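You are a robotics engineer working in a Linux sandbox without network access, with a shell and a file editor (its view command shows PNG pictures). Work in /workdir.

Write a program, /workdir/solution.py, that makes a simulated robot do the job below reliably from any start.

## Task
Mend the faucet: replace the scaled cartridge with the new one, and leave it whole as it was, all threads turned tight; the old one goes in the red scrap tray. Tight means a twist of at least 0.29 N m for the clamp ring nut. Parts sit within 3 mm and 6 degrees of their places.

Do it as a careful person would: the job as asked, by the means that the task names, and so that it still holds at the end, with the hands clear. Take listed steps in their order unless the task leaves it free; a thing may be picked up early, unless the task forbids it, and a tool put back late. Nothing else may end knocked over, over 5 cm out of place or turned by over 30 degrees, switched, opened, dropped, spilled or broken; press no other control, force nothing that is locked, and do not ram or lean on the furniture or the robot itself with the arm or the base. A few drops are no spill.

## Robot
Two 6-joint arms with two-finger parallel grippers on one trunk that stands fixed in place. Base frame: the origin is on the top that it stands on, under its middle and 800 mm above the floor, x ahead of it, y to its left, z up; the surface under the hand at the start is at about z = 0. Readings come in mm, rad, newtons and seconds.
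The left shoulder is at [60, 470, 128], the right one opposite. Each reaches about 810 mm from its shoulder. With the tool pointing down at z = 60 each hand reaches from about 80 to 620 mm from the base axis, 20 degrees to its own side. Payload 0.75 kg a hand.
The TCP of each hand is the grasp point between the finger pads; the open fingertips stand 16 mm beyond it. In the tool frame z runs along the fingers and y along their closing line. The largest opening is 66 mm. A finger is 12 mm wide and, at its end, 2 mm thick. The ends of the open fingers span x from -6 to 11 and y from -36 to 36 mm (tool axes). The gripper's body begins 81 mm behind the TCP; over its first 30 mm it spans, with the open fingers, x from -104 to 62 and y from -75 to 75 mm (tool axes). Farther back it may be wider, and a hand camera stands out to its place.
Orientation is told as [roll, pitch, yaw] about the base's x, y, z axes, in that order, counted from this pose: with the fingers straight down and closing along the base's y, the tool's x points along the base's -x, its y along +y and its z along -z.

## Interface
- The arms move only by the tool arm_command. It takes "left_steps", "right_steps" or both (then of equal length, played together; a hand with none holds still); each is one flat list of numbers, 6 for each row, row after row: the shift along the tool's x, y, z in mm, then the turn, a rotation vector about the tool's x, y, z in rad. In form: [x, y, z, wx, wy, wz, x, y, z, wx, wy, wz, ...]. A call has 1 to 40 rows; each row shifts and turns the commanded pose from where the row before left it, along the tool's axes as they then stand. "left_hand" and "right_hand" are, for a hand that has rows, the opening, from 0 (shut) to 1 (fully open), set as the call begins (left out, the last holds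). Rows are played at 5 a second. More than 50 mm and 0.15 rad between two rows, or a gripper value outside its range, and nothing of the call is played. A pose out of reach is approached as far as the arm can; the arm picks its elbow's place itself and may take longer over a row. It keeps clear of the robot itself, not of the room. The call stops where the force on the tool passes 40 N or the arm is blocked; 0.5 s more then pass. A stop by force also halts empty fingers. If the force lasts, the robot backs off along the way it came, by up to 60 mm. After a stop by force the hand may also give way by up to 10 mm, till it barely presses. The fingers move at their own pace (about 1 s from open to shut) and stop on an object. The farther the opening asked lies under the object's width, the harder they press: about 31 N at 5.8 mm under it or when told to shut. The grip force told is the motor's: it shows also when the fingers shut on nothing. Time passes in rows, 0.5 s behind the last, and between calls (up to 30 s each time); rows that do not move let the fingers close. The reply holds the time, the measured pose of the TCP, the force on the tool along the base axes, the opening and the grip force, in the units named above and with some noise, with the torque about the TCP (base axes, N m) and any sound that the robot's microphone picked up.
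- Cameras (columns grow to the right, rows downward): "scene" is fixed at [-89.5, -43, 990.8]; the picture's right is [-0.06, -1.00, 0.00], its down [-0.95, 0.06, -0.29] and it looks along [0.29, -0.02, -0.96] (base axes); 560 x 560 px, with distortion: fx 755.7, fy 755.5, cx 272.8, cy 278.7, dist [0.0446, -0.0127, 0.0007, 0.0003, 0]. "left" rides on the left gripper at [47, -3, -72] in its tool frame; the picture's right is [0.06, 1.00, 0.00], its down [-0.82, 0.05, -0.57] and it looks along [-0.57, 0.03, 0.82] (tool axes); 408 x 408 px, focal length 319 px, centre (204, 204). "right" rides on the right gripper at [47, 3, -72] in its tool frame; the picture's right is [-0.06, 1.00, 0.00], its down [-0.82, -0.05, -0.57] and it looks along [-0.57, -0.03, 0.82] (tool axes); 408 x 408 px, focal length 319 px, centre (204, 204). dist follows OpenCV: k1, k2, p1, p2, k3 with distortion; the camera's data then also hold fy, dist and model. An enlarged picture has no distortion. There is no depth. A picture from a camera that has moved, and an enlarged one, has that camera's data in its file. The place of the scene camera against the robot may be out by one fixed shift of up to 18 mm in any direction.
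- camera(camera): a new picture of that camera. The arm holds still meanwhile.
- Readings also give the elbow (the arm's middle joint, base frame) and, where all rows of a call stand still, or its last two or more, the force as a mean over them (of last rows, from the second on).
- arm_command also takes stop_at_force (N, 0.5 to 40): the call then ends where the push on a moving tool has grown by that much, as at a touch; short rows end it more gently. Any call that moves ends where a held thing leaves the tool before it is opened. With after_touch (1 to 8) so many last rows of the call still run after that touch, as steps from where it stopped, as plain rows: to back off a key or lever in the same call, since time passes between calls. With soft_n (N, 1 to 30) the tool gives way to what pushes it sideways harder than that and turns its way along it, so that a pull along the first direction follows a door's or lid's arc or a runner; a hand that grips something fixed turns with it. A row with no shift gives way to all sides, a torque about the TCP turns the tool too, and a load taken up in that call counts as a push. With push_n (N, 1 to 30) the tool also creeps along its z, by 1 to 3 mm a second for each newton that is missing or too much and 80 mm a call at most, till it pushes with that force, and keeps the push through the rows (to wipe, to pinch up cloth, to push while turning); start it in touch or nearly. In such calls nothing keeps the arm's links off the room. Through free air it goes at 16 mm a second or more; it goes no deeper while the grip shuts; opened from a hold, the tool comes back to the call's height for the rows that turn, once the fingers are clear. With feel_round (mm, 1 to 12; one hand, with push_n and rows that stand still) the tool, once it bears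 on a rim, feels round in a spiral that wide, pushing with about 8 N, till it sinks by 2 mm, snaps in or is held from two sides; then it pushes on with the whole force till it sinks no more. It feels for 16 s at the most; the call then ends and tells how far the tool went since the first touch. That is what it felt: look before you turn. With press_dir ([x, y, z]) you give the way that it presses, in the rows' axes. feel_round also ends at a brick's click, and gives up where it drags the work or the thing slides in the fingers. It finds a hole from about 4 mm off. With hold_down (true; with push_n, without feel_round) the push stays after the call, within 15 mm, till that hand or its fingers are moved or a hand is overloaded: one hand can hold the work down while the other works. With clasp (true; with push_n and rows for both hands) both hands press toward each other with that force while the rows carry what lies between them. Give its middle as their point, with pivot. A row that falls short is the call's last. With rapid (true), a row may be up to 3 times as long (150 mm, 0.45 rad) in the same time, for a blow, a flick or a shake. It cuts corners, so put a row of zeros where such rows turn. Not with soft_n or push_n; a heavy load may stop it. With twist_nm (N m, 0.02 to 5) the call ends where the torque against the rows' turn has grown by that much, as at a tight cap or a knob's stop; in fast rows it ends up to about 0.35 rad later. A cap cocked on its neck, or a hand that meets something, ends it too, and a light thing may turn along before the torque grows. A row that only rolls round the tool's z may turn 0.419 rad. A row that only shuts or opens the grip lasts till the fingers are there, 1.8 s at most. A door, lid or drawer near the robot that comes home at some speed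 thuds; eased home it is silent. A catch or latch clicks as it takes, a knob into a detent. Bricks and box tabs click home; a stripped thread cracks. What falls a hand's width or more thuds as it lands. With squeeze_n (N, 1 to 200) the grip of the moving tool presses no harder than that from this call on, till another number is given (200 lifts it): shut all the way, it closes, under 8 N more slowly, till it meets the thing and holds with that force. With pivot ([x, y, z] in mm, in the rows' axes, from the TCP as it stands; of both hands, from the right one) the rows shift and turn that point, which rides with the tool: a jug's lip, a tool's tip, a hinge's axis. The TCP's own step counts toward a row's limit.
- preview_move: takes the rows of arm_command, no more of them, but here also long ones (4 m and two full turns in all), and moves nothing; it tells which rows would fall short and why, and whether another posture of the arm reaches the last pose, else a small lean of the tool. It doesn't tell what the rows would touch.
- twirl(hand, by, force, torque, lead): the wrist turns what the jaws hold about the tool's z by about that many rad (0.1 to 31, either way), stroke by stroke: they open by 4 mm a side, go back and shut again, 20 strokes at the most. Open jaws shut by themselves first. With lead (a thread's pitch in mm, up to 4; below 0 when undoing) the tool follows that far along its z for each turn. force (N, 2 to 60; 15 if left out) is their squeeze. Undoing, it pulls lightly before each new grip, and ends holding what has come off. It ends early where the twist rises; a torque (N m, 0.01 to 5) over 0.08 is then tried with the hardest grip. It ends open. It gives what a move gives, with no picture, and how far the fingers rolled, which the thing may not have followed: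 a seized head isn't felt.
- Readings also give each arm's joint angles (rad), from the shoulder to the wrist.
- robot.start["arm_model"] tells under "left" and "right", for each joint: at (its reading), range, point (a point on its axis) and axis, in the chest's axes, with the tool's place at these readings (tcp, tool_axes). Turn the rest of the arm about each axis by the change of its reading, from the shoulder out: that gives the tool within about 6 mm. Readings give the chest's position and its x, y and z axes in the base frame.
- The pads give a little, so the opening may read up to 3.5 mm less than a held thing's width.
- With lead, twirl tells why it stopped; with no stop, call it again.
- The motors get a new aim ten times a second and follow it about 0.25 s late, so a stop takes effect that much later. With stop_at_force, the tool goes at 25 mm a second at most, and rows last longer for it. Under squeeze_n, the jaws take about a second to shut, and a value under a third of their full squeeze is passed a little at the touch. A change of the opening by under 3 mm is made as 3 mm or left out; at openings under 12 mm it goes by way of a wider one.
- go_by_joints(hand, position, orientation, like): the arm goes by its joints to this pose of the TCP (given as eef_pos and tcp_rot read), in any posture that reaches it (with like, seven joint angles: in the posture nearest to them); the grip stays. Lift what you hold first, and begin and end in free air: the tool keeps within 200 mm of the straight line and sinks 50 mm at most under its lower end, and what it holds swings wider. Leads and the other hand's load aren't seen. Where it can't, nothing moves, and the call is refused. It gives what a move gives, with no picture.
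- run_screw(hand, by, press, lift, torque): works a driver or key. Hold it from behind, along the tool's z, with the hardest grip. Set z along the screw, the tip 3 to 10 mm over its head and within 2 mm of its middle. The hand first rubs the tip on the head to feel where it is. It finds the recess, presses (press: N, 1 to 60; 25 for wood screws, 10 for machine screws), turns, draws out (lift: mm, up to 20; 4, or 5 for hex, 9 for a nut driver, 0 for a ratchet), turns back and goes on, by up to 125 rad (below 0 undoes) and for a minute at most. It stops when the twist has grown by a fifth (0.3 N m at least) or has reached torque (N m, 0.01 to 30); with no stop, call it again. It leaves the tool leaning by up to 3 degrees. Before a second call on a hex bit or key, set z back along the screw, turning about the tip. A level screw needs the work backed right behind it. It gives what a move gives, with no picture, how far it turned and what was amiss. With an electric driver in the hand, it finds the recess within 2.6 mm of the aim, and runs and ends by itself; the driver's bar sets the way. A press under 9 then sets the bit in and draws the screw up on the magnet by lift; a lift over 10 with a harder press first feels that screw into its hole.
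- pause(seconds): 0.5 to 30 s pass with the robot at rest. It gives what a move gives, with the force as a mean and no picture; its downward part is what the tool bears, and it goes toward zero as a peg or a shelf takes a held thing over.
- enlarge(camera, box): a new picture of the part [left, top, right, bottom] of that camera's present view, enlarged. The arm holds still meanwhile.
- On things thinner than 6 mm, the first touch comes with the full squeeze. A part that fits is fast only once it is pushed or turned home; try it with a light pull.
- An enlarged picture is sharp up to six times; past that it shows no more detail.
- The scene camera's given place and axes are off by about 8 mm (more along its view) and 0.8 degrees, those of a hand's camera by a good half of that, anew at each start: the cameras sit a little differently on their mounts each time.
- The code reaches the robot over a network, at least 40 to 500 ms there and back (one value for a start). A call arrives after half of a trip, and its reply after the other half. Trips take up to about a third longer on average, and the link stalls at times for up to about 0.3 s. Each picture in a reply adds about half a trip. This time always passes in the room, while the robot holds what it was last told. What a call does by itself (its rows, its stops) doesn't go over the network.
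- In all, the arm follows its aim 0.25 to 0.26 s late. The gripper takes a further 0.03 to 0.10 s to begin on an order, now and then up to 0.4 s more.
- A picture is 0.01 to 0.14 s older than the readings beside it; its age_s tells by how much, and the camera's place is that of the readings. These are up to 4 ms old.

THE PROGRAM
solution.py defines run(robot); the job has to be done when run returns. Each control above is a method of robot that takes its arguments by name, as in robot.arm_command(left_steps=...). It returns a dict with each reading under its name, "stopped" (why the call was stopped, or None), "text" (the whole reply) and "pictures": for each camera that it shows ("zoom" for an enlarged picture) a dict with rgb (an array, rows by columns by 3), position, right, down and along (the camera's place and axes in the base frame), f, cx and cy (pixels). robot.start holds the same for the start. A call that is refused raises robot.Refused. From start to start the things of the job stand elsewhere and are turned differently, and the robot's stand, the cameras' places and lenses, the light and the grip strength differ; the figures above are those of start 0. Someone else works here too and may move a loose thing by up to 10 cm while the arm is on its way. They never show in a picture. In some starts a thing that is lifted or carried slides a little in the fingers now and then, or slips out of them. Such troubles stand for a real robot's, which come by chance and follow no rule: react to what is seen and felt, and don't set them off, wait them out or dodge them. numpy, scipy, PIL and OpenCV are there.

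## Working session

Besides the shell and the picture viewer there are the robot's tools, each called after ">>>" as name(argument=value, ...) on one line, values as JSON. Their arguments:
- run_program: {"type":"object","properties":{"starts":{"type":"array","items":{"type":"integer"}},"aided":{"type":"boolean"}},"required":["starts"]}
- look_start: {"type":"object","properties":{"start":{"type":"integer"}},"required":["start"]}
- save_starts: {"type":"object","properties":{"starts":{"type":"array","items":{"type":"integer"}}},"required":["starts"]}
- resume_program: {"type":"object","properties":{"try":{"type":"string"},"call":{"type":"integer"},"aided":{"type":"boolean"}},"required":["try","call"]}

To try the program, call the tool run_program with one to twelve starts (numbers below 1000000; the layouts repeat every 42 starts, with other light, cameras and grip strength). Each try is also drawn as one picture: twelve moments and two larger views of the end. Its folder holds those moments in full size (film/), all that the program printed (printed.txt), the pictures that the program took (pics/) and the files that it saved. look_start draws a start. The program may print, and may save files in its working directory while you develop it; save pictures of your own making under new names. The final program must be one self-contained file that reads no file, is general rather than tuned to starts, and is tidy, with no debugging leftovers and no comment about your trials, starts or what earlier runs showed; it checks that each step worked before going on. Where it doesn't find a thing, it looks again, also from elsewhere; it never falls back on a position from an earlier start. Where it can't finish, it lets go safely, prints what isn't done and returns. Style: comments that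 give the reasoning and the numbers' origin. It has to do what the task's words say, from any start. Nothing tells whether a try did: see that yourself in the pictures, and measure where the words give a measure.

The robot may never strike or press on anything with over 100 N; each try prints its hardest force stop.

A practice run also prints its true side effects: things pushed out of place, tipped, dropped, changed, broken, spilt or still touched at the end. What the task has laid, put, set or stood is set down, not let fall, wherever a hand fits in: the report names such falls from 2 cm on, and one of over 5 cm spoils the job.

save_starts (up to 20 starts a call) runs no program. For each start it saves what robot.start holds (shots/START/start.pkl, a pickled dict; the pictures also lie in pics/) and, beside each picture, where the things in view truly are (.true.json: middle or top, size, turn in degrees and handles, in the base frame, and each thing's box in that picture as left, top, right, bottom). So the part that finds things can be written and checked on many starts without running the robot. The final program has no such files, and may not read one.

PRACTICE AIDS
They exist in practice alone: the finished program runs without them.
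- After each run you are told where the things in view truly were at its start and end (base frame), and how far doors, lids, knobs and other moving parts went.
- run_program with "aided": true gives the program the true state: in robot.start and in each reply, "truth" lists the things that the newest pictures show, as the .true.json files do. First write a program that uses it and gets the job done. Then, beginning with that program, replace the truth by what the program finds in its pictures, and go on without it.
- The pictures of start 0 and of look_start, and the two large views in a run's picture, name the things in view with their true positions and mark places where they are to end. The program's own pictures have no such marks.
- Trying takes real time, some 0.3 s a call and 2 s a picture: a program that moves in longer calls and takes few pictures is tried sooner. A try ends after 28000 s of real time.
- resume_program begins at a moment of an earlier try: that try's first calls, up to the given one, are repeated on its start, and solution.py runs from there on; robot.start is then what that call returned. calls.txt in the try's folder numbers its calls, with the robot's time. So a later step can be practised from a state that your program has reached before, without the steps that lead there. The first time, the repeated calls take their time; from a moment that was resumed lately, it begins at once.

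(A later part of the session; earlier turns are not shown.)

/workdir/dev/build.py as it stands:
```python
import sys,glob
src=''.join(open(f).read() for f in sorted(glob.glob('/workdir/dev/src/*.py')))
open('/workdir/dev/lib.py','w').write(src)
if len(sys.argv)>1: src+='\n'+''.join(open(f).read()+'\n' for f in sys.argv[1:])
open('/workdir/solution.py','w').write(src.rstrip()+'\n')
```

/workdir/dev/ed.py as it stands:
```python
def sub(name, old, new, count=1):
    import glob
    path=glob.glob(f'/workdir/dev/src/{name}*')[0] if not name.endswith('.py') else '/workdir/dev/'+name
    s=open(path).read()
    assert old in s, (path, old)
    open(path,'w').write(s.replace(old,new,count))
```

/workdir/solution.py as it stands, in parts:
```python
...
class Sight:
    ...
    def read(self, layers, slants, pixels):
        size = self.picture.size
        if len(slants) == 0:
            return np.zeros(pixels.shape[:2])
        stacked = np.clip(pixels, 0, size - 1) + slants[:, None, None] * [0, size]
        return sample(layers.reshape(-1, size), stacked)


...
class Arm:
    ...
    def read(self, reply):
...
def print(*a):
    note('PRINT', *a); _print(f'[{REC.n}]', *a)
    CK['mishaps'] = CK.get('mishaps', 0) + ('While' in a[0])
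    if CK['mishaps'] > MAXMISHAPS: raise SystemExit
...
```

```bash
cd /workdir/dev; export OMP_NUM_THREADS=1; python3 - <<'EOF'
from ed import sub
sub('55', "return places * ([1.35, 1.35, 1] if self.misses % 2 else 1)", "return places * [1, 1.35 if self.misses % 2 else 1, 1]")
EOF
cd ..; python3 dev/build.py; awk 'length>112{print FILENAME": "FNR": "length}' solution.py; python3 -m pyflakes solution.py 2>&1 | head; diff dev/solution_043.py solution.py | grep '^[<>]' | cut -c1-125
```

```text
python3.13: No module named pyflakes
> def is_near(a, b, distance, angle):
>     step = gap(a, b)
>     return norm(step[:3]) < distance and norm(step[3:]) < angle
> 
> 
< def bearing(frame):
<     """The yaw of a part, read from its x axis, which stays level when it tips or lies."""
<     return math.atan2(frame[1, 0], frame[0, 0])
> def yawed_like(axes, frame):
>     """Axes turned about the vertical till they are as near as can be to those of a frame."""
>     between = frame[:3, :3] @ axes.T
>     return turn([0, 0, math.atan2(between[1, 0] - between[0, 1], between[0, 0] + between[1, 1])]) @ axes
< TABLE = box((-260, 200), (-420, 420), [0])      # as far as a thing from the board can get
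> TABLE = box((-260, 200), (-420, 420), [0])      # a thing from the board seldom gets farther
> def has_posture(frame, postures):
>     return any(norm(frame[2, :3] - axes[2]) < 0.01 for axes in postures)
> 
> 
<     holds = [Hold(UP * 12, 35, [1, 0, 0], 0), Hold(UP * 12, 35, None)]
>     # Only the hub's foot, which stands 9 mm proud of the lever, can be gripped along the lever.
>     holds = [Hold(UP * 12, 35, [1, 0, 0], 0), Hold(UP * 12, 35, None), Hold(UP * 0, 35, [0, 1, 0])]
<                  for pitch in pitched(-14, 0, 16, 33) for roll in rolled(*range(0, 360, 30))]
<     # Off its rest it leans over the hub's rim onto the end of the lever.
>                  for pitch in pitched(-31, -14, 0, 16, 33) for roll in rolled(*range(0, 360, 30))]
>     # Off its rest it leans over the hub's rim onto the end of the lever. By its centre of mass, it
>     # tips upright from a roll of 60 degrees. Upside down, it lies pitched by 183.
<                 rolled(42, -42) + pitched(-22.5, -45, -56), rolled(90, -90) + pitched(177))
>                 rolled(42, -42) + pitched(-22.5, -45), rolled(90, -90) + pitched(183))
>         self.misses = 0         # searches that found nothing, likewise
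<                 yield part.resting(turn([0, 0, bearing(part.pose) + yaw]) @ axes, place)
>                 yield part.resting(turn([0, 0, yaw]) @ yawed_like(axes, part.pose), place)
<         scarce may the fingers open less widely and brush what is next to the part."""
<         bodies, reached = self.around(part, start), []
>         scarce may the fingers open less widely and brush what is next to the part. The robot will not
>         let them near its pole, whose place is known only roughly, so each failed grip widens the berth."""
>         bodies, reached, berth = self.around(part, start), [], min(4 * len(self.failed), 12) - 2
<                     if self.is_clear(start @ grasp, opened(width, gaps), bodies, margin)]
>                     if self.is_clear(start @ grasp, opened(width, gaps), bodies, margin)
>                     and self.is_clear(start @ grasp, opened(width, gaps), [self.pole], berth)]
<             # Held far from its middle, a part swings; and a finger under it is in its way when it is let go.
<             swing = norm(apply(plan.grasp, PAD) - part.bulk.mean(0)) / 15
>             # Held far from its middle, a part swings, and held by its very edge, it slips.
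>             held = apply(plan.grasp, [PAD])
>             loose = norm(held - part.bulk.mean(0)) / 15 + 8 * (part.outside(held)[0] > -1)
>             stacked = abs(tool[2, 1])       # a finger under the part is in its way when it is let go
<             steps = [gap(start @ plan.grasp, other) for other in self.failed]
<             failures = sum(norm(step[:3]) < 6 and norm(step[3:]) < 0.1 for step in steps)
<             return plan.arm.effort(q) + plan.arm.effort(end) + swing + 5 * abs(tool[2, 1]) + 3 * failures
>             failures = sum(is_near(start @ plan.grasp, other, 6, 0.1) for other in self.failed)
>             return plan.arm.effort(q) + plan.arm.effort(end) + loose + 5 * stacked + 3 * failures
<     def detour(self, part, targets, mounting):
>     def detour(self, part, targets, mounting, past):
<         A hand at the table can turn a part by about 90 degrees, so it may take several of them."""
>         A hand at the table can turn a part by about 90 degrees, so it may take several of them.
>         Going back to one of the part's past poses would gain nothing."""
<         as_it_is = turn([0, 0, -bearing(part.pose)]) @ part.pose[:3, :3]
<                   (part.reposes, righted, False), ([as_it_is], None, False)]
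>                   (part.reposes, righted, False), ([part.pose[:3, :3]], None, False)]
<             for plan in self.plans(part, part.pose, self.spots(part, postures), part in self.mounted):
>             spots = (spot for spot in self.spots(part, postures)
>                      if not any(is_near(spot, other, 25, 0.4) for other in past))
>             for plan in self.plans(part, part.pose, spots, part in self.mounted):
>         self.failed.clear()     # they may have ruled out too much
>     def widened(self, places):
>         """A round part can roll as far as the arms' feet, so every second search takes in more ground."""
>         return places * [1, 1.35 if self.misses % 2 else 1, 1]
> 
<         places = box((-130, 40), (-260, -130, 0, 130, 260), [210])
>         places = self.widened(box((-130, 40), (-260, -130, 0, 130, 260), [210]))
>         other = 0.5 * math.sin(2 * (self.misses + len(self.failed)))        # sides that have not failed yet
<                 picture = self.look_from(arm, (down_pose(*point[:2], z, yaw - arm.sign * math.pi / 2)
>                 picture = self.look_from(arm, (down_pose(*point[:2], z, yaw + other - arm.sign * math.pi / 2)
<         steps = np.arange(-reach, reach + 1, CUBE)
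>         steps, table = np.arange(-reach, reach + 1, CUBE), self.widened(TABLE)
<         cubes = cubes[((cubes > TABLE.min(0)) & (cubes < TABLE.max(0)))[:, :2].all(1)]
>         cubes = cubes[((cubes > table.min(0)) & (cubes < table.max(0)))[:, :2].all(1)]
<     def identify(self, part, sights, near, reach):
<         """The best match for a part within reach of a point."""
>     def identify(self, part, sights, near, reach, guesses):
>         """The best match for a part, within reach of a point or at one of some guessed poses."""
<         matches = [fit_pose(part, sights, where) for where in itertools.islice(rough, 40)]
>         matches = [fit_pose(part, sights, where) for where in [*guesses, *itertools.islice(rough, 40)]]
<         sights, aim = [], near
>         sights, aim, guesses = [], near, []
<             match = self.identify(part, sights, near, reach)
>             match = self.identify(part, sights, near, reach, guesses)
<             aim = apply(match.pose, part.middle)
>             aim, guesses = apply(match.pose, part.middle), [match.pose]
<         unknown = picture.outline([TABLE]) > picture.outline(known, 3)
>         unknown = picture.outline([self.widened(TABLE)]) > picture.outline(known, 3)
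<         _, quality, where = max(matches, key=lambda match: match.quality)
<         if quality < FAIR:
>         weight, quality, where = max(matches, key=lambda match: (match.weight > AMPLE, match.quality))
>         if quality < FAIR and weight < AMPLE:
>             self.misses += 1
<         part.pose, part.lost = where, False
>         part.pose, part.lost, self.misses = where, False, 0
<     def let_go(self, arm):
<         """Opens the fingers no wider than needed, and draws the hand back."""
>     def let_go(self, arm, tipping=False):
>         """Opens the fingers no wider than needed, and draws the hand back.
> 
>         A tipping part may come to lie on a finger, which would roll it back if it rose at once."""
>         aside = shifted(tool, *-35 * tool[:2, 2])
>         things = [body for body in bodies if body is not self.surfaces]
>         if tipping and arm.line(tool, aside, arm.q) and self.is_clear(aside, arm.opening, things, 0):
>             arm.move(aside, 5.0)
>             tool = arm.tool()
<         self.let_go(arm)
>         self.let_go(arm, has_posture(plan.target, part.rightings))
<         stands = plan.target is HANDLE_AT_REST or norm(plan.target[2, :3] - part.upright[2]) < 0.01
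>         stands = plan.target is HANDLE_AT_REST or has_posture(plan.target, [part.upright])
>         past = []
<             plan = direct or self.detour(part, targets, mounting)
>             past.append(part.pose)
>             plan = direct or self.detour(part, targets, mounting, past)
<                 yield self.old.resting(turn([0, 0, bearing(self.old.pose) + yaw]) @ axes, floor)
>                 yield self.old.resting(turn([0, 0, yaw]) @ yawed_like(axes, self.old.pose), floor)
<         for attempt in range(6):
>         for attempt in range(8):
```

```bash
cd /workdir; rm -rf dev/src_v4; cp -r dev/src dev/src_v4; cp solution.py dev/solution_055.py; md5sum solution.py; python3 -c "import solution"
```

```text
524dc50587a5e17f4146b01fd36a5cc0  solution.py
```

>>> run_program(starts=[7014,7018,7021,7026,7030,7034,7037,7042,7043,7047,7049,7055], aided=false)

```text
start 7014: the program ran to its end; ended at 1159 s after 502 calls; force stops 0; side effects: none; picture: runs/055_start7014/film.png
truly, at the start (base frame, mm): new cartridge middle [44.0, 85.0, 17.0], turned 93.0 degrees; dome cover middle [200.0, 0.0, 102.0], turned -90.0 degrees; faucet handle middle [200.0, -34.0, 136.0], turned -90.0 degrees; scrap top [300.0, -230.0, 13.0], turned -90.0 degrees; red scrap tray middle [300.0, -230.0, 23.0], turned -90.0 degrees; faucet leaflet middle [483.0, -10.0, 133.0], turned -90.0 degrees; faucet body middle [200.0, -28.0, 52.0], turned -90.0 degrees; blue work board middle [240.0, -10.0, 13.0], turned -90.0 degrees; measuring jug middle [470.0, 320.0, 73.0], turned 140.0 degrees; new toilet roll middle [510.0, -320.0, 57.0], turned 0.0 degrees; check stamp middle [400.0, -410.0, 35.0], turned -90.0 degrees; cleaning check card middle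 [230.0, -490.0, 0.0], turned -88.0 degrees
truly, at the end (base frame, mm): clamp ring nut middle [200.0, 0.0, 98.0], turned -168.0 degrees; dome cover middle [200.0, 0.0, 102.0], turned -91.0 degrees; faucet handle middle [200.0, -34.0, 136.0], turned -90.0 degrees; scaled cartridge middle [302.0, -228.0, 50.0], turned -91.0 degrees; scrap top [301.0, -230.0, 13.0], turned -90.0 degrees; check stamp middle [400.0, -410.0, 35.0], turned -90.0 degrees; cleaning check card middle [230.0, -490.0, 0.0], turned -88.0 degrees; measuring jug middle [470.0, 320.0, 73.0], turned 140.0 degrees; red scrap tray middle [301.0, -230.0, 23.0], turned -90.0 degrees; ink pad middle [414.0, -575.0, 7.0], turned 0.0 degrees; new toilet roll middle [510.0, -320.0, 57.0], turned 0.0 degrees
truly, parts that move: ink pad lid turns from 0 (shut) to 180 (open) degrees: 180 at the start, 180 to 180 on the way, 180 at the end
While trying to take off the clamp ring nut: the clamp ring nut slipped out of the fingers.
The nut is tight: 0.39 N m after 3.1 turns.
The faucet is mended.

start 7018: the program ran to its end; ended at 901 s after 465 calls; force stops 0; side effects: none; picture: runs/055_start7018/film.png
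truly, at the start (base frame, mm): new cartridge middle [137.0, 108.0, 46.0], turned 108.0 degrees; dome cover middle [200.0, 0.0, 102.0], turned -90.0 degrees; faucet handle middle [200.0, -34.0, 136.0], turned -90.0 degrees; scrap top [300.0, -230.0, 13.0], turned -90.0 degrees; red scrap tray middle [300.0, -230.0, 23.0], turned -90.0 degrees; faucet leaflet middle [483.0, -10.0, 133.0], turned -90.0 degrees; faucet body middle [200.0, -28.0, 52.0], turned -90.0 degrees; blue work board middle [240.0, -10.0, 13.0], turned -90.0 degrees; measuring jug middle [470.0, 320.0, 73.0], turned 140.0 degrees; new toilet roll middle [510.0, -320.0, 57.0], turned 0.0 degrees; check stamp middle [400.0, -410.0, 35.0], turned -90.0 degrees; cleaning check card middle [230.0, -490.0, 0.0], turned -88.0 degrees
truly, at the end (base frame, mm): clamp ring nut middle [200.0, 1.0, 98.0], turned -163.0 degrees; dome cover middle [200.0, 1.0, 102.0], turned -91.0 degrees; faucet handle middle [200.0, -33.0, 136.0], turned -90.0 degrees; scaled cartridge middle [301.0, -227.0, 50.0], turned -90.0 degrees; scrap top [300.0, -229.0, 13.0], turned -90.0 degrees; cleaning check card middle [230.0, -490.0, 0.0], turned -88.0 degrees; check stamp middle [400.0, -410.0, 35.0], turned -90.0 degrees; measuring jug middle [470.0, 320.0, 73.0], turned 140.0 degrees; red scrap tray middle [300.0, -229.0, 23.0], turned -90.0 degrees; ink pad middle [414.0, -575.0, 7.0], turned 0.0 degrees; new toilet roll middle [510.0, -320.0, 57.0], turned 0.0 degrees
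truly, parts that move: ink pad lid turns from 0 (shut) to 180 (open) degrees: 180 at the start, 180 to 180 on the way, 180 at the end
The nut is tight: 0.38 N m after 3.1 turns.
The faucet is mended.

start 7021: the program ran to its end; ended at 816 s after 437 calls; force stops 0; side effects: none; picture: runs/055_start7021/film.png
truly, at the start (base frame, mm): new cartridge middle [264.0, 160.0, 46.0], turned 19.0 degrees; dome cover middle [250.0, 0.0, 102.0], turned -90.0 degrees; faucet handle middle [250.0, -34.0, 136.0], turned -90.0 degrees; scrap top [350.0, -230.0, 13.0], turned -90.0 degrees; faucet body middle [250.0, -28.0, 52.0], turned -90.0 degrees; red scrap tray middle [350.0, -230.0, 23.0], turned -90.0 degrees; blue work board middle [290.0, -10.0, 13.0], turned -90.0 degrees; faucet leaflet middle [533.0, -10.0, 133.0], turned -90.0 degrees; measuring jug middle [520.0, 320.0, 73.0], turned 140.0 degrees; new toilet roll middle [560.0, -320.0, 57.0], turned 0.0 degrees; check stamp middle [450.0, -410.0, 35.0], turned -90.0 degrees
truly, at the end (base frame, mm): clamp ring nut middle [250.0, 0.0, 98.0], turned -80.0 degrees; dome cover middle [250.0, 0.0, 102.0], turned -91.0 degrees; faucet handle middle [250.0, -33.0, 136.0], turned -90.0 degrees; scaled cartridge middle [349.0, -228.0, 50.0], turned -90.0 degrees; scrap top [350.0, -230.0, 13.0], turned -90.0 degrees; cleaning check card middle [280.0, -490.0, 0.0], turned -88.0 degrees; check stamp middle [450.0, -410.0, 35.0], turned -90.0 degrees; red scrap tray middle [350.0, -230.0, 23.0], turned -90.0 degrees; measuring jug middle [520.0, 320.0, 73.0], turned 140.0 degrees; ink pad middle [464.0, -575.0, 7.0], turned 0.0 degrees; new toilet roll middle [560.0, -320.0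, 57.0], turned 0.0 degrees; night light middle [625.0, -510.0, 163.0], turned -90.0 degrees; ink pad lid middle [535.0, -575.0, 2.0], turned to 180.0 degrees (shut 0.0, open 180.0)
truly, parts that move: ink pad lid turns from 0 (shut) to 180 (open) degrees: 180 at the start, 180 to 180 on the way, 180 at the end
The nut is tight: 0.40 N m after 3.1 turns.
The faucet is mended.

start 7026: the program ran to its end; ended at 791 s after 419 calls; force stops 0; side effects: none; picture: runs/055_start7026/film.png
truly, at the start (base frame, mm): new cartridge middle [225.0, 257.0, 46.0], turned 92.0 degrees; dome cover middle [200.0, 50.0, 102.0], turned -90.0 degrees; faucet handle middle [200.0, 16.0, 136.0], turned -90.0 degrees; scrap top [300.0, -180.0, 13.0], turned -90.0 degrees; faucet body middle [200.0, 22.0, 52.0], turned -90.0 degrees; red scrap tray middle [300.0, -180.0, 23.0], turned -90.0 degrees; faucet leaflet middle [483.0, 40.0, 133.0], turned -90.0 degrees; blue work board middle [240.0, 40.0, 13.0], turned -90.0 degrees; measuring jug middle [470.0, 370.0, 73.0], turned 140.0 degrees; new toilet roll middle [510.0, -270.0, 57.0], turned 0.0 degrees; check stamp middle [400.0, -360.0, 35.0], turned -90.0 degrees; glass cleaner spray middle [500.0, 515.0, 135.0], turned 0.0 degrees
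truly, at the end (base frame, mm): dome cover middle [200.0, 50.0, 102.0], turned -91.0 degrees; faucet handle middle [200.0, 17.0, 136.0], turned -90.0 degrees; scaled cartridge middle [302.0, -178.0, 50.0], turned -90.0 degrees; scrap top [300.0, -180.0, 13.0], turned -90.0 degrees; cleaning check card middle [230.0, -440.0, 0.0], turned -88.0 degrees; check stamp middle [400.0, -360.0, 35.0], turned -90.0 degrees; measuring jug middle [470.0, 370.0, 73.0], turned 140.0 degrees; ink pad middle [414.0, -525.0, 7.0], turned 0.0 degrees; night light middle [575.0, -460.0, 163.0], turned -90.0 degrees; red scrap tray middle [300.0, -180.0, 23.0], turned -90.0 degrees; new toilet roll middle [510.0, -270.0, 57.0], turned 0.0 degrees; ink pad lid middle [485.0, -525.0, 2.0], turned to 180.0 degrees (shut 0.0, open 180.0)
truly, parts that move: ink pad lid turns from 0 (shut) to 180 (open) degrees: 180 at the start, 180 to 180 on the way, 180 at the end
The nut is tight: 0.42 N m after 3.1 turns.
The faucet is mended.

start 7030: the program ran to its end; ended at 880 s after 438 calls; force stops 0; side effects: none; picture: runs/055_start7030/film.png
truly, at the start (base frame, mm): new cartridge middle [209.0, 204.0, 46.0], turned -93.0 degrees; dome cover middle [250.0, 0.0, 102.0], turned -90.0 degrees; faucet handle middle [250.0, -34.0, 136.0], turned -90.0 degrees; scrap top [350.0, -230.0, 13.0], turned -90.0 degrees; red scrap tray middle [350.0, -230.0, 23.0], turned -90.0 degrees; faucet body middle [250.0, -28.0, 52.0], turned -90.0 degrees; blue work board middle [290.0, -10.0, 13.0], turned -90.0 degrees; faucet leaflet middle [533.0, -10.0, 133.0], turned -90.0 degrees; new toilet roll middle [560.0, -320.0, 57.0], turned 0.0 degrees; measuring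 jug middle [520.0, 320.0, 73.0], turned 140.0 degrees; cleaning check card middle [280.0, -490.0, 0.0], turned -88.0 degrees
truly, at the end (base frame, mm): clamp ring nut middle [250.0, 0.0, 98.0], turned -81.0 degrees; dome cover middle [250.0, 0.0, 102.0], turned -95.0 degrees; faucet handle middle [250.0, -33.0, 136.0], turned -90.0 degrees; scaled cartridge middle [353.0, -226.0, 50.0], turned -90.0 degrees; scrap top [350.0, -230.0, 13.0], turned -90.0 degrees; mug middle [350.0, 520.0, 48.0], turned 0.0 degrees; cleaning check card middle [280.0, -490.0, 0.0], turned -88.0 degrees; check stamp middle [450.0, -410.0, 35.0], turned -90.0 degrees; red scrap tray middle [350.0, -230.0, 23.0], turned -90.0 degrees; bathroom cleaner spray middle [510.0, 585.0, 135.0], turned 0.0 degrees; glass cleaner spray middle [550.0, 465.0, 135.0], turned 0.0 degrees; measuring jug middle [520.0, 320.0, 73.0], turned 140.0 degrees; ink pad middle [464.0, -575.0, 7.0], turned 0.0 degrees; new toilet roll middle [560.0, -320.0, 57.0], turned 0.0 degrees; sponge middle [320.0, 720.0, 16.0]
truly, parts that move: ink pad lid turns from 0 (shut) to 180 (open) degrees: 180 at the start, 180 to 180 on the way, 180 at the end
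The nut is tight: 0.47 N m after 3.1 turns.
The faucet is mended.

start 7034: the program ran to its end; ended at 871 s after 452 calls; force stops 0; side effects: none; picture: runs/055_start7034/film.png
truly, at the start (base frame, mm): new cartridge middle [181.0, 283.0, 46.0], turned 33.0 degrees; dome cover middle [250.0, 50.0, 102.0], turned -90.0 degrees; faucet handle middle [250.0, 16.0, 136.0], turned -90.0 degrees; scrap top [350.0, -180.0, 13.0], turned -90.0 degrees; faucet body middle [250.0, 22.0, 52.0], turned -90.0 degrees; blue work board middle [290.0, 40.0, 13.0], turned -90.0 degrees; red scrap tray middle [350.0, -180.0, 23.0], turned -90.0 degrees; measuring jug middle [520.0, 370.0, 73.0], turned 140.0 degrees; faucet leaflet middle [533.0, 40.0, 133.0], turned -90.0 degrees; glass cleaner spray trigger middle [513.0, 515.0, 225.0], turned to -0.0 degrees (shut 0.0, open 20.0); glass cleaner spray middle [550.0, 515.0, 135.0], turned 0.0 degrees; mug middle [350.0, 570.0, 48.0], turned 0.0 degrees; bathroom cleaner spray trigger middle [473.0, 635.0, 225.0], turned to -0.0 degrees (shut 0.0, open 20.0); new toilet roll middle [560.0, -270.0, 57.0], turned 0.0 degrees; check stamp middle [450.0, -360.0, 35.0], turned -90.0 degrees
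truly, at the end (base frame, mm): dome cover middle [250.0, 50.0, 102.0], turned -86.0 degrees; faucet handle middle [250.0, 17.0, 136.0], turned -90.0 degrees; scaled cartridge middle [351.0, -177.0, 50.0], turned -91.0 degrees; scrap top [350.0, -180.0, 13.0], turned -90.0 degrees; glass cleaner spray trigger middle [513.0, 515.0, 225.0], turned to -0.0 degrees (shut 0.0, open 20.0); cleaning check card middle [280.0, -440.0, 0.0], turned -88.0 degrees; mug middle [350.0, 570.0, 48.0], turned 0.0 degrees; bathroom cleaner spray trigger middle [473.0, 635.0, 225.0], turned to -0.0 degrees (shut 0.0, open 20.0); check stamp middle [450.0, -360.0, 35.0], turned -90.0 degrees; measuring jug middle [520.0, 370.0, 73.0], turned 140.0 degrees; ink pad middle [464.0, -525.0, 7.0], turned 0.0 degrees; glass cleaner spray middle [550.0, 515.0, 135.0], turned 0.0 degrees; red scrap tray middle [350.0, -180.0, 23.0], turned -90.0 degrees; bathroom cleaner spray middle [510.0, 635.0, 135.0], turned 0.0 degrees; ink pad lid middle [535.0, -525.0, 2.0], turned to 180.0 degrees (shut 0.0, open 180.0); new toilet roll middle [560.0, -270.0, 57.0], turned 0.0 degrees
truly, parts that move: glass cleaner spray trigger turns from 0 (shut) to 20 (open) degrees: -0 at the start, -0 to -0 on the way, -0 at the end; bathroom cleaner spray trigger turns from 0 (shut) to 20 (open) degrees: -0 at the start, -0 to -0 on the way, -0 at the end; wall soap dispenser push pad slides from 0 (shut) to 12 (open) mm: -0 at the start, -0 to -0 on the way, -0 at the end; ink pad lid turns from 0 (shut) to 180 (open) degrees: 180 at the start, 180 to 180 on the way, 180 at the end
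While trying to put in the new cartridge: the new cartridge slipped out of the fingers.
The nut is tight: 0.41 N m after 3.0 turns.
The faucet is mended.

start 7037: the program ran to its end; ended at 829 s after 443 calls; force stops 0; side effects: none; picture: runs/055_start7037/film.png
truly, at the start (base frame, mm): new cartridge middle [273.0, 184.0, 46.0], turned 77.0 degrees; dome cover middle [200.0, 0.0, 102.0], turned -90.0 degrees; faucet handle middle [200.0, -34.0, 136.0], turned -90.0 degrees; scrap top [300.0, -230.0, 13.0], turned -90.0 degrees; faucet leaflet middle [483.0, -10.0, 133.0], turned -90.0 degrees; faucet body middle [200.0, -28.0, 52.0], turned -90.0 degrees; red scrap tray middle [300.0, -230.0, 23.0], turned -90.0 degrees; blue work board middle [240.0, -10.0, 13.0], turned -90.0 degrees; new toilet roll middle [510.0, -320.0, 57.0], turned 0.0 degrees; measuring jug middle [470.0, 320.0, 73.0], turned 140.0 degrees; check stamp middle [400.0, -410.0, 35.0], turned -90.0 degrees
truly, at the end (base frame, mm): clamp ring nut middle [200.0, 1.0, 98.0], turned -80.0 degrees; dome cover middle [200.0, 1.0, 102.0], turned -90.0 degrees; faucet handle middle [200.0, -32.0, 136.0], turned -90.0 degrees; scaled cartridge middle [301.0, -227.0, 50.0], turned -90.0 degrees; scrap top [300.0, -229.0, 13.0], turned -90.0 degrees; cleaning check card middle [230.0, -490.0, 0.0], turned -88.0 degrees; check stamp middle [400.0, -410.0, 35.0], turned -90.0 degrees; measuring jug middle [470.0, 320.0, 73.0], turned 140.0 degrees; red scrap tray middle [300.0, -229.0, 23.0], turned -90.0 degrees; night light middle [575.0, -510.0, 163.0], turned -90.0 degrees; ink pad middle [414.0, -575.0, 7.0], turned 0.0 degrees; new toilet roll middle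 [510.0, -320.0, 57.0], turned 0.0 degrees; ink pad lid middle [485.0, -575.0, 2.0], turned to 180.0 degrees (shut 0.0, open 180.0)
truly, parts that move: ink pad lid turns from 0 (shut) to 180 (open) degrees: 180 at the start, 180 to 180 on the way, 180 at the end
The nut is tight: 0.41 N m after 3.1 turns.
The faucet is mended.

start 7042: the program ran to its end; ended at 1007 s after 483 calls; force stops 0; side effects: none; picture: runs/055_start7042/film.png
truly, at the start (base frame, mm): new cartridge middle [60.0, 51.0, 18.0], turned 71.0 degrees; dome cover middle [200.0, 0.0, 102.0], turned -90.0 degrees; faucet handle middle [200.0, -34.0, 136.0], turned -90.0 degrees; scrap top [300.0, -230.0, 13.0], turned -90.0 degrees; red scrap tray middle [300.0, -230.0, 23.0], turned -90.0 degrees; faucet leaflet middle [483.0, -10.0, 133.0], turned -90.0 degrees; faucet body middle [200.0, -28.0, 52.0], turned -90.0 degrees; blue work board middle [240.0, -10.0, 13.0], turned -90.0 degrees; measuring jug middle [470.0, 320.0, 73.0], turned 140.0 degrees; new toilet roll middle [510.0, -320.0, 57.0], turned 0.0 degrees; check stamp middle [400.0, -410.0, 35.0], turned -90.0 degrees; cleaning check card middle [230.0, -490.0, 0.0], turned -88.0 degrees; night light middle [575.0, -510.0, 163.0], turned -90.0 degrees
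truly, at the end (base frame, mm): clamp ring nut middle [200.0, 0.0, 98.0], turned -65.0 degrees; dome cover middle [200.0, 0.0, 102.0], turned -90.0 degrees; faucet handle middle [201.0, -34.0, 136.0], turned -89.0 degrees; scaled cartridge middle [304.0, -228.0, 50.0], turned -90.0 degrees; scrap top [300.0, -230.0, 13.0], turned -90.0 degrees; cleaning check card middle [230.0, -490.0, 0.0], turned -88.0 degrees; check stamp middle [400.0, -410.0, 35.0], turned -90.0 degrees; measuring jug middle [470.0, 320.0, 73.0], turned 140.0 degrees; red scrap tray middle [300.0, -230.0, 23.0], turned -90.0 degrees; night light middle [575.0, -510.0, 163.0], turned -90.0 degrees; ink pad middle [414.0, -575.0, 7.0], turned 0.0 degrees; new toilet roll middle [510.0, -320.0, 57.0], turned 0.0 degrees; ink pad lid middle [485.0, -575.0, 2.0], turned to 180.0 degrees (shut 0.0, open 180.0)
truly, parts that move: ink pad lid turns from 0 (shut) to 180 (open) degrees: 180 at the start, 180 to 180 on the way, 180 at the end
The nut is tight: 0.43 N m after 3.1 turns.
The faucet is mended.

start 7043: the program ran to its end; ended at 873 s after 462 calls; force stops 0; side effects: none; picture: runs/055_start7043/film.png
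truly, at the start (base frame, mm): new cartridge middle [94.0, 78.0, 17.0], turned -90.0 degrees; dome cover middle [250.0, 50.0, 102.0], turned -90.0 degrees; faucet handle middle [250.0, 16.0, 136.0], turned -90.0 degrees; scrap top [350.0, -180.0, 13.0], turned -90.0 degrees; red scrap tray middle [350.0, -180.0, 23.0], turned -90.0 degrees; faucet body middle [250.0, 22.0, 52.0], turned -90.0 degrees; blue work board middle [290.0, 40.0, 13.0], turned -90.0 degrees; faucet leaflet middle [533.0, 40.0, 133.0], turned -90.0 degrees; new toilet roll middle [560.0, -270.0, 57.0], turned 0.0 degrees; check stamp middle [450.0, -360.0, 35.0], turned -90.0 degrees; measuring jug middle [520.0, 370.0, 73.0], turned 140.0 degrees; glass cleaner spray trigger middle [513.0, 515.0, 225.0], turned to -0.0 degrees (shut 0.0, open 20.0); cleaning check card middle [280.0, -440.0, 0.0], turned -88.0 degrees; tissue box middle [550.0, -20.0, 646.0], turned -90.0 degrees
truly, at the end (base frame, mm): dome cover middle [250.0, 51.0, 102.0], turned -85.0 degrees; faucet handle middle [250.0, 17.0, 136.0], turned -90.0 degrees; scaled cartridge middle [352.0, -180.0, 50.0], turned -90.0 degrees; scrap top [350.0, -179.0, 13.0], turned -90.0 degrees; glass cleaner spray trigger middle [513.0, 515.0, 225.0], turned to -0.0 degrees (shut 0.0, open 20.0); cleaning check card middle [280.0, -440.0, 0.0], turned -88.0 degrees; mug middle [350.0, 570.0, 48.0], turned 0.0 degrees; bathroom cleaner spray trigger middle [473.0, 635.0, 225.0], turned to -0.0 degrees (shut 0.0, open 20.0); check stamp middle [450.0, -360.0, 35.0], turned -90.0 degrees; ink pad middle [464.0, -525.0, 7.0], turned 0.0 degrees; measuring jug middle [520.0, 370.0, 73.0], turned 140.0 degrees; glass cleaner spray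 middle [550.0, 515.0, 135.0], turned 0.0 degrees; red scrap tray middle [350.0, -179.0, 23.0], turned -90.0 degrees; bathroom cleaner spray middle [510.0, 635.0, 135.0], turned 0.0 degrees; ink pad lid middle [535.0, -525.0, 2.0], turned to 180.0 degrees (shut 0.0, open 180.0); new toilet roll middle [560.0, -270.0, 57.0], turned 0.0 degrees
truly, parts that move: glass cleaner spray trigger turns from 0 (shut) to 20 (open) degrees: -0 at the start, -0 to -0 on the way, -0 at the end; bathroom cleaner spray trigger turns from 0 (shut) to 20 (open) degrees: -0 at the start, -0 to -0 on the way, -0 at the end; ink pad lid turns from 0 (shut) to 180 (open) degrees: 180 at the start, 180 to 180 on the way, 180 at the end
The nut is tight: 0.54 N m after 3.1 turns.
The faucet is mended.

start 7047: the program ran to its end; ended at 983 s after 471 calls; force stops 0; side effects: none; picture: runs/055_start7047/film.png
truly, at the start (base frame, mm): new cartridge middle [56.0, 55.0, 16.0], turned 75.0 degrees; dome cover middle [200.0, -50.0, 102.0], turned -90.0 degrees; faucet handle middle [200.0, -84.0, 136.0], turned -90.0 degrees; scrap top [300.0, -280.0, 13.0], turned -90.0 degrees; bathroom cleaner spray trigger middle [423.0, 535.0, 225.0], turned to -0.0 degrees (shut 0.0, open 20.0); glass cleaner spray trigger middle [463.0, 415.0, 225.0], turned to -0.0 degrees (shut 0.0, open 20.0); wall soap dispenser push pad middle [506.0, 640.0, 262.0], slid to -0.0 (shut 0.0, open 12.0); bathroom cleaner spray middle [460.0, 535.0, 135.0], turned 0.0 degrees; glass cleaner spray middle [500.0, 415.0, 135.0], turned 0.0 degrees; mug middle [300.0, 470.0, 48.0], turned 0.0 degrees; red scrap tray middle [300.0, -280.0, 23.0], turned -90.0 degrees; new toilet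 roll middle [510.0, -370.0, 57.0], turned 0.0 degrees; check stamp middle [400.0, -460.0, 35.0], turned -90.0 degrees; measuring jug middle [470.0, 270.0, 73.0], turned 140.0 degrees; faucet leaflet middle [483.0, -60.0, 133.0], turned -90.0 degrees; sponge middle [270.0, 670.0, 16.0]
truly, at the end (base frame, mm): new cartridge middle [200.0, -52.0, 98.0], turned -90.0 degrees; dome cover middle [200.0, -50.0, 102.0], turned -91.0 degrees; faucet handle middle [200.0, -83.0, 136.0], turned -90.0 degrees; scaled cartridge middle [302.0, -278.0, 50.0], turned -90.0 degrees; scrap top [301.0, -279.0, 13.0], turned -90.0 degrees; bathroom cleaner spray trigger middle [423.0, 535.0, 225.0], turned to -0.0 degrees (shut 0.0, open 20.0); glass cleaner spray trigger middle [463.0, 415.0, 225.0], turned to -0.0 degrees (shut 0.0, open 20.0); mug middle [300.0, 470.0, 48.0], turned 0.0 degrees; check stamp middle [400.0, -460.0, 35.0], turned -90.0 degrees; bathroom cleaner spray middle [460.0, 535.0, 135.0], turned 0.0 degrees; cleaning check card middle [230.0, -540.0, 0.0], turned -88.0 degrees; red scrap tray middle [301.0, -279.0, 23.0], turned -90.0 degrees; glass cleaner spray middle [500.0, 415.0, 135.0], turned 0.0 degrees; wall soap dispenser push pad middle [506.0, 640.0, 262.0], slid to -0.0 (shut 0.0, open 12.0); new toilet roll middle [510.0, -370.0, 57.0], turned 0.0 degrees; measuring jug middle [470.0, 270.0, 73.0], turned 140.0 degrees
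truly, parts that move: bathroom cleaner spray trigger turns from 0 (shut) to 20 (open) degrees: -0 at the start, -0 to -0 on the way, -0 at the end; glass cleaner spray trigger turns from 0 (shut) to 20 (open) degrees: -0 at the start, -0 to -0 on the way, -0 at the end; wall soap dispenser push pad slides from 0 (shut) to 12 (open) mm: -0 at the start, -0 to -0 on the way, -0 at the end; ink pad lid turns from 0 (shut) to 180 (open) degrees: 180 at the start, 180 to 180 on the way, 180 at the end
The nut is tight: 0.44 N m after 3.1 turns.
The faucet is mended.

start 7049: the program ran to its end; ended at 946 s after 437 calls; force stops 0; side effects: none; picture: runs/055_start7049/film.png
truly, at the start (base frame, mm): new cartridge middle [288.0, 38.0, 46.0], turned 113.0 degrees; dome cover middle [200.0, 0.0, 102.0], turned -90.0 degrees; faucet handle middle [200.0, -34.0, 136.0], turned -90.0 degrees; scrap top [300.0, -230.0, 13.0], turned -90.0 degrees; red scrap tray middle [300.0, -230.0, 23.0], turned -90.0 degrees; faucet body middle [200.0, -28.0, 52.0], turned -90.0 degrees; faucet leaflet middle [483.0, -10.0, 133.0], turned -90.0 degrees; blue work board middle [240.0, -10.0, 13.0], turned -90.0 degrees; new toilet roll middle [510.0, -320.0, 57.0], turned 0.0 degrees; check stamp middle [400.0, -410.0, 35.0], turned -90.0 degrees; measuring jug middle [470.0, 320.0, 73.0], turned 140.0 degrees; cleaning check card middle [230.0, -490.0, 0.0], turned -88.0 degrees
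truly, at the end (base frame, mm): clamp ring nut middle [200.0, 1.0, 98.0], turned -77.0 degrees; dome cover middle [200.0, 1.0, 102.0], turned -90.0 degrees; faucet handle middle [200.0, -33.0, 136.0], turned -90.0 degrees; scaled cartridge middle [301.0, -228.0, 50.0], turned -90.0 degrees; scrap top [300.0, -229.0, 13.0], turned -90.0 degrees; cleaning check card middle [230.0, -490.0, 0.0], turned -88.0 degrees; check stamp middle [400.0, -410.0, 35.0], turned -90.0 degrees; measuring jug middle [470.0, 320.0, 73.0], turned 140.0 degrees; red scrap tray middle [300.0, -229.0, 23.0], turned -90.0 degrees; ink pad middle [414.0, -575.0, 7.0], turned 0.0 degrees; new toilet roll middle [510.0, -320.0, 57.0], turned 0.0 degrees
truly, parts that move: ink pad lid turns from 0 (shut) to 180 (open) degrees: 180 at the start, 180 to 180 on the way, 180 at the end
The nut is tight: 0.46 N m after 3.1 turns.
The faucet is mended.

start 7055: the program ran to its end; ended at 852 s after 449 calls; force stops 0; side effects: none; picture: runs/055_start7055/film.png
truly, at the start (base frame, mm): new cartridge middle [301.0, 211.0, 46.0], turned -98.0 degrees; dome cover middle [250.0, 0.0, 102.0], turned -90.0 degrees; faucet handle middle [250.0, -34.0, 136.0], turned -90.0 degrees; scrap top [350.0, -230.0, 13.0], turned -90.0 degrees; faucet body middle [250.0, -28.0, 52.0], turned -90.0 degrees; red scrap tray middle [350.0, -230.0, 23.0], turned -90.0 degrees; blue work board middle [290.0, -10.0, 13.0], turned -90.0 degrees; faucet leaflet middle [533.0, -10.0, 133.0], turned -90.0 degrees; new toilet roll middle [560.0, -320.0, 57.0], turned 0.0 degrees; measuring jug middle [520.0, 320.0, 73.0], turned 140.0 degrees; check stamp middle [450.0, -410.0,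 35.0], turned -90.0 degrees; tissue box middle [550.0, -70.0, 646.0], turned -90.0 degrees; glass cleaner spray trigger middle [513.0, 465.0, 225.0], turned to -0.0 degrees (shut 0.0, open 20.0)
truly, at the end (base frame, mm): clamp ring nut middle [250.0, 2.0, 98.0], turned 60.0 degrees; dome cover middle [250.0, 2.0, 102.0], turned -90.0 degrees; faucet handle middle [250.0, -31.0, 136.0], turned -90.0 degrees; scaled cartridge middle [351.0, -227.0, 50.0], turned -90.0 degrees; scrap top [350.0, -229.0, 13.0], turned -90.0 degrees; glass cleaner spray trigger middle [513.0, 465.0, 225.0], turned to -0.0 degrees (shut 0.0, open 20.0); bathroom cleaner spray trigger middle [473.0, 585.0, 225.0], turned to -0.0 degrees (shut 0.0, open 20.0); mug middle [350.0, 520.0, 48.0], turned 0.0 degrees; cleaning check card middle [280.0, -490.0, 0.0], turned -88.0 degrees; check stamp middle [450.0, -410.0, 35.0], turned -90.0 degrees; glass cleaner spray middle [550.0, 465.0, 135.0], turned 0.0 degrees; bathroom cleaner spray middle [510.0, 585.0, 135.0], turned 0.0 degrees; red scrap tray middle [350.0, -229.0, 23.0], turned -90.0 degrees; measuring jug middle [520.0, 320.0, 73.0], turned 140.0 degrees; ink pad middle [464.0, -575.0, 7.0], turned 0.0 degrees; new toilet roll middle [560.0, -320.0, 57.0], turned 0.0 degrees
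truly, parts that move: glass cleaner spray trigger turns from 0 (shut) to 20 (open) degrees: -0 at the start, -0 to -0 on the way, -0 at the end; bathroom cleaner spray trigger turns from 0 (shut) to 20 (open) degrees: -0 at the start, -0 to -0 on the way, -0 at the end; ink pad lid turns from 0 (shut) to 180 (open) degrees: 180 at the start, 180 to 180 on the way, 180 at the end
While trying to take off the clamp ring nut: the clamp ring nut slipped out of the fingers.
The nut is tight: 0.40 N m after 3.1 turns.
The faucet is mended.
```

```bash
cd /workdir; md5sum solution.py dev/solution_055.py; wc -l solution.py; python -c "import ast;ast.parse(open('solution.py').read());print('ok')"; grep -nE "open\(|np\.load|pickle|truth|imwrite|\.save\(" solution.py | head; ls runs | tail -14
```

```text
524dc50587a5e17f4146b01fd36a5cc0  solution.py
524dc50587a5e17f4146b01fd36a5cc0  dev/solution_055.py
2206 solution.py
ok
053_start6088
054_start6082
055_start7014
055_start7018
055_start7021
055_start7026
055_start7030
055_start7034
055_start7037
055_start7042
055_start7043
055_start7047
055_start7049
055_start7055
```

View /workdir/runs/055_start7055/film.png

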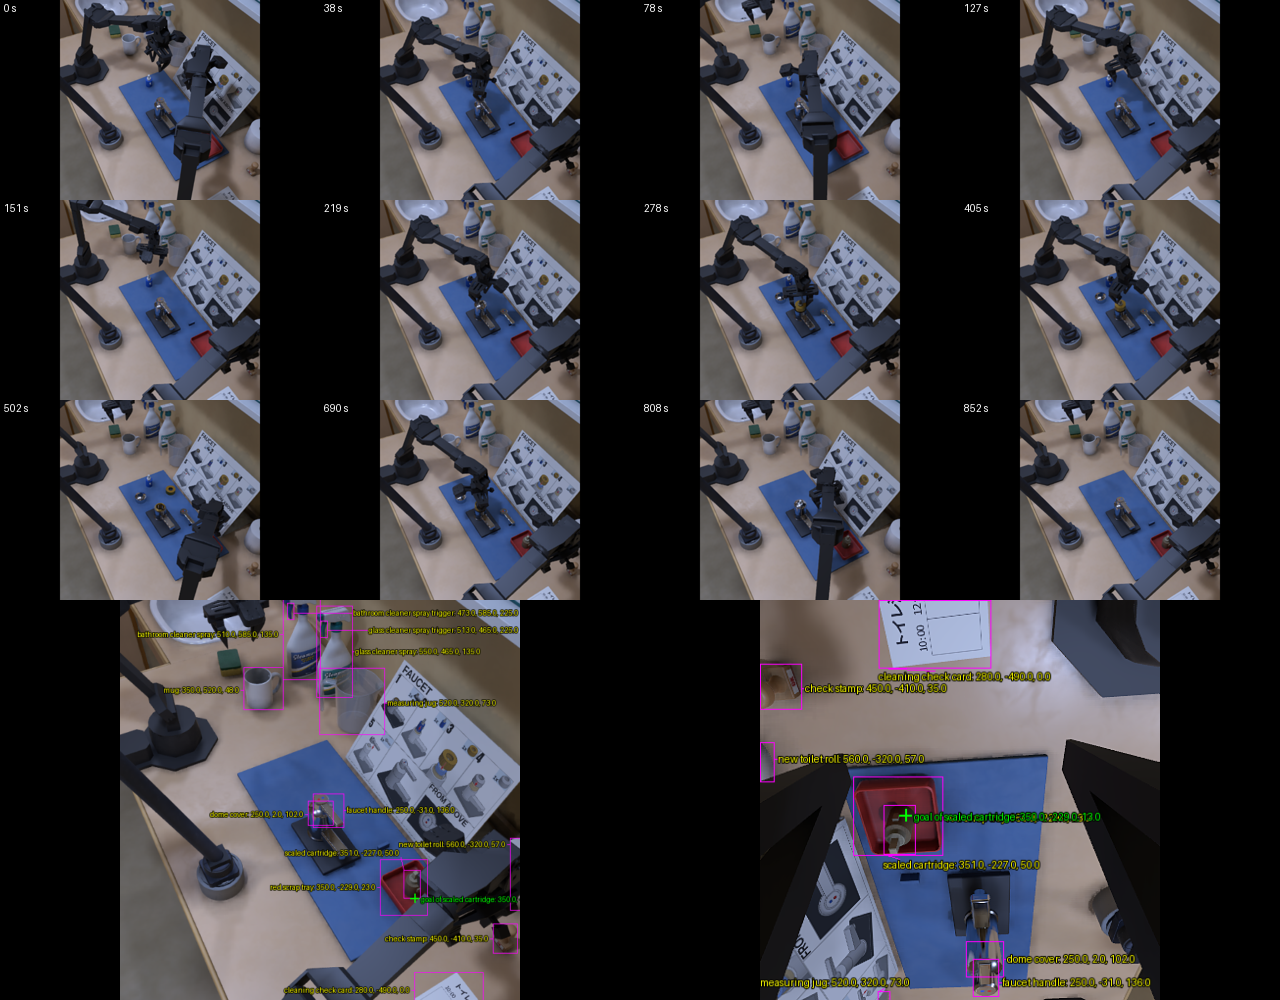

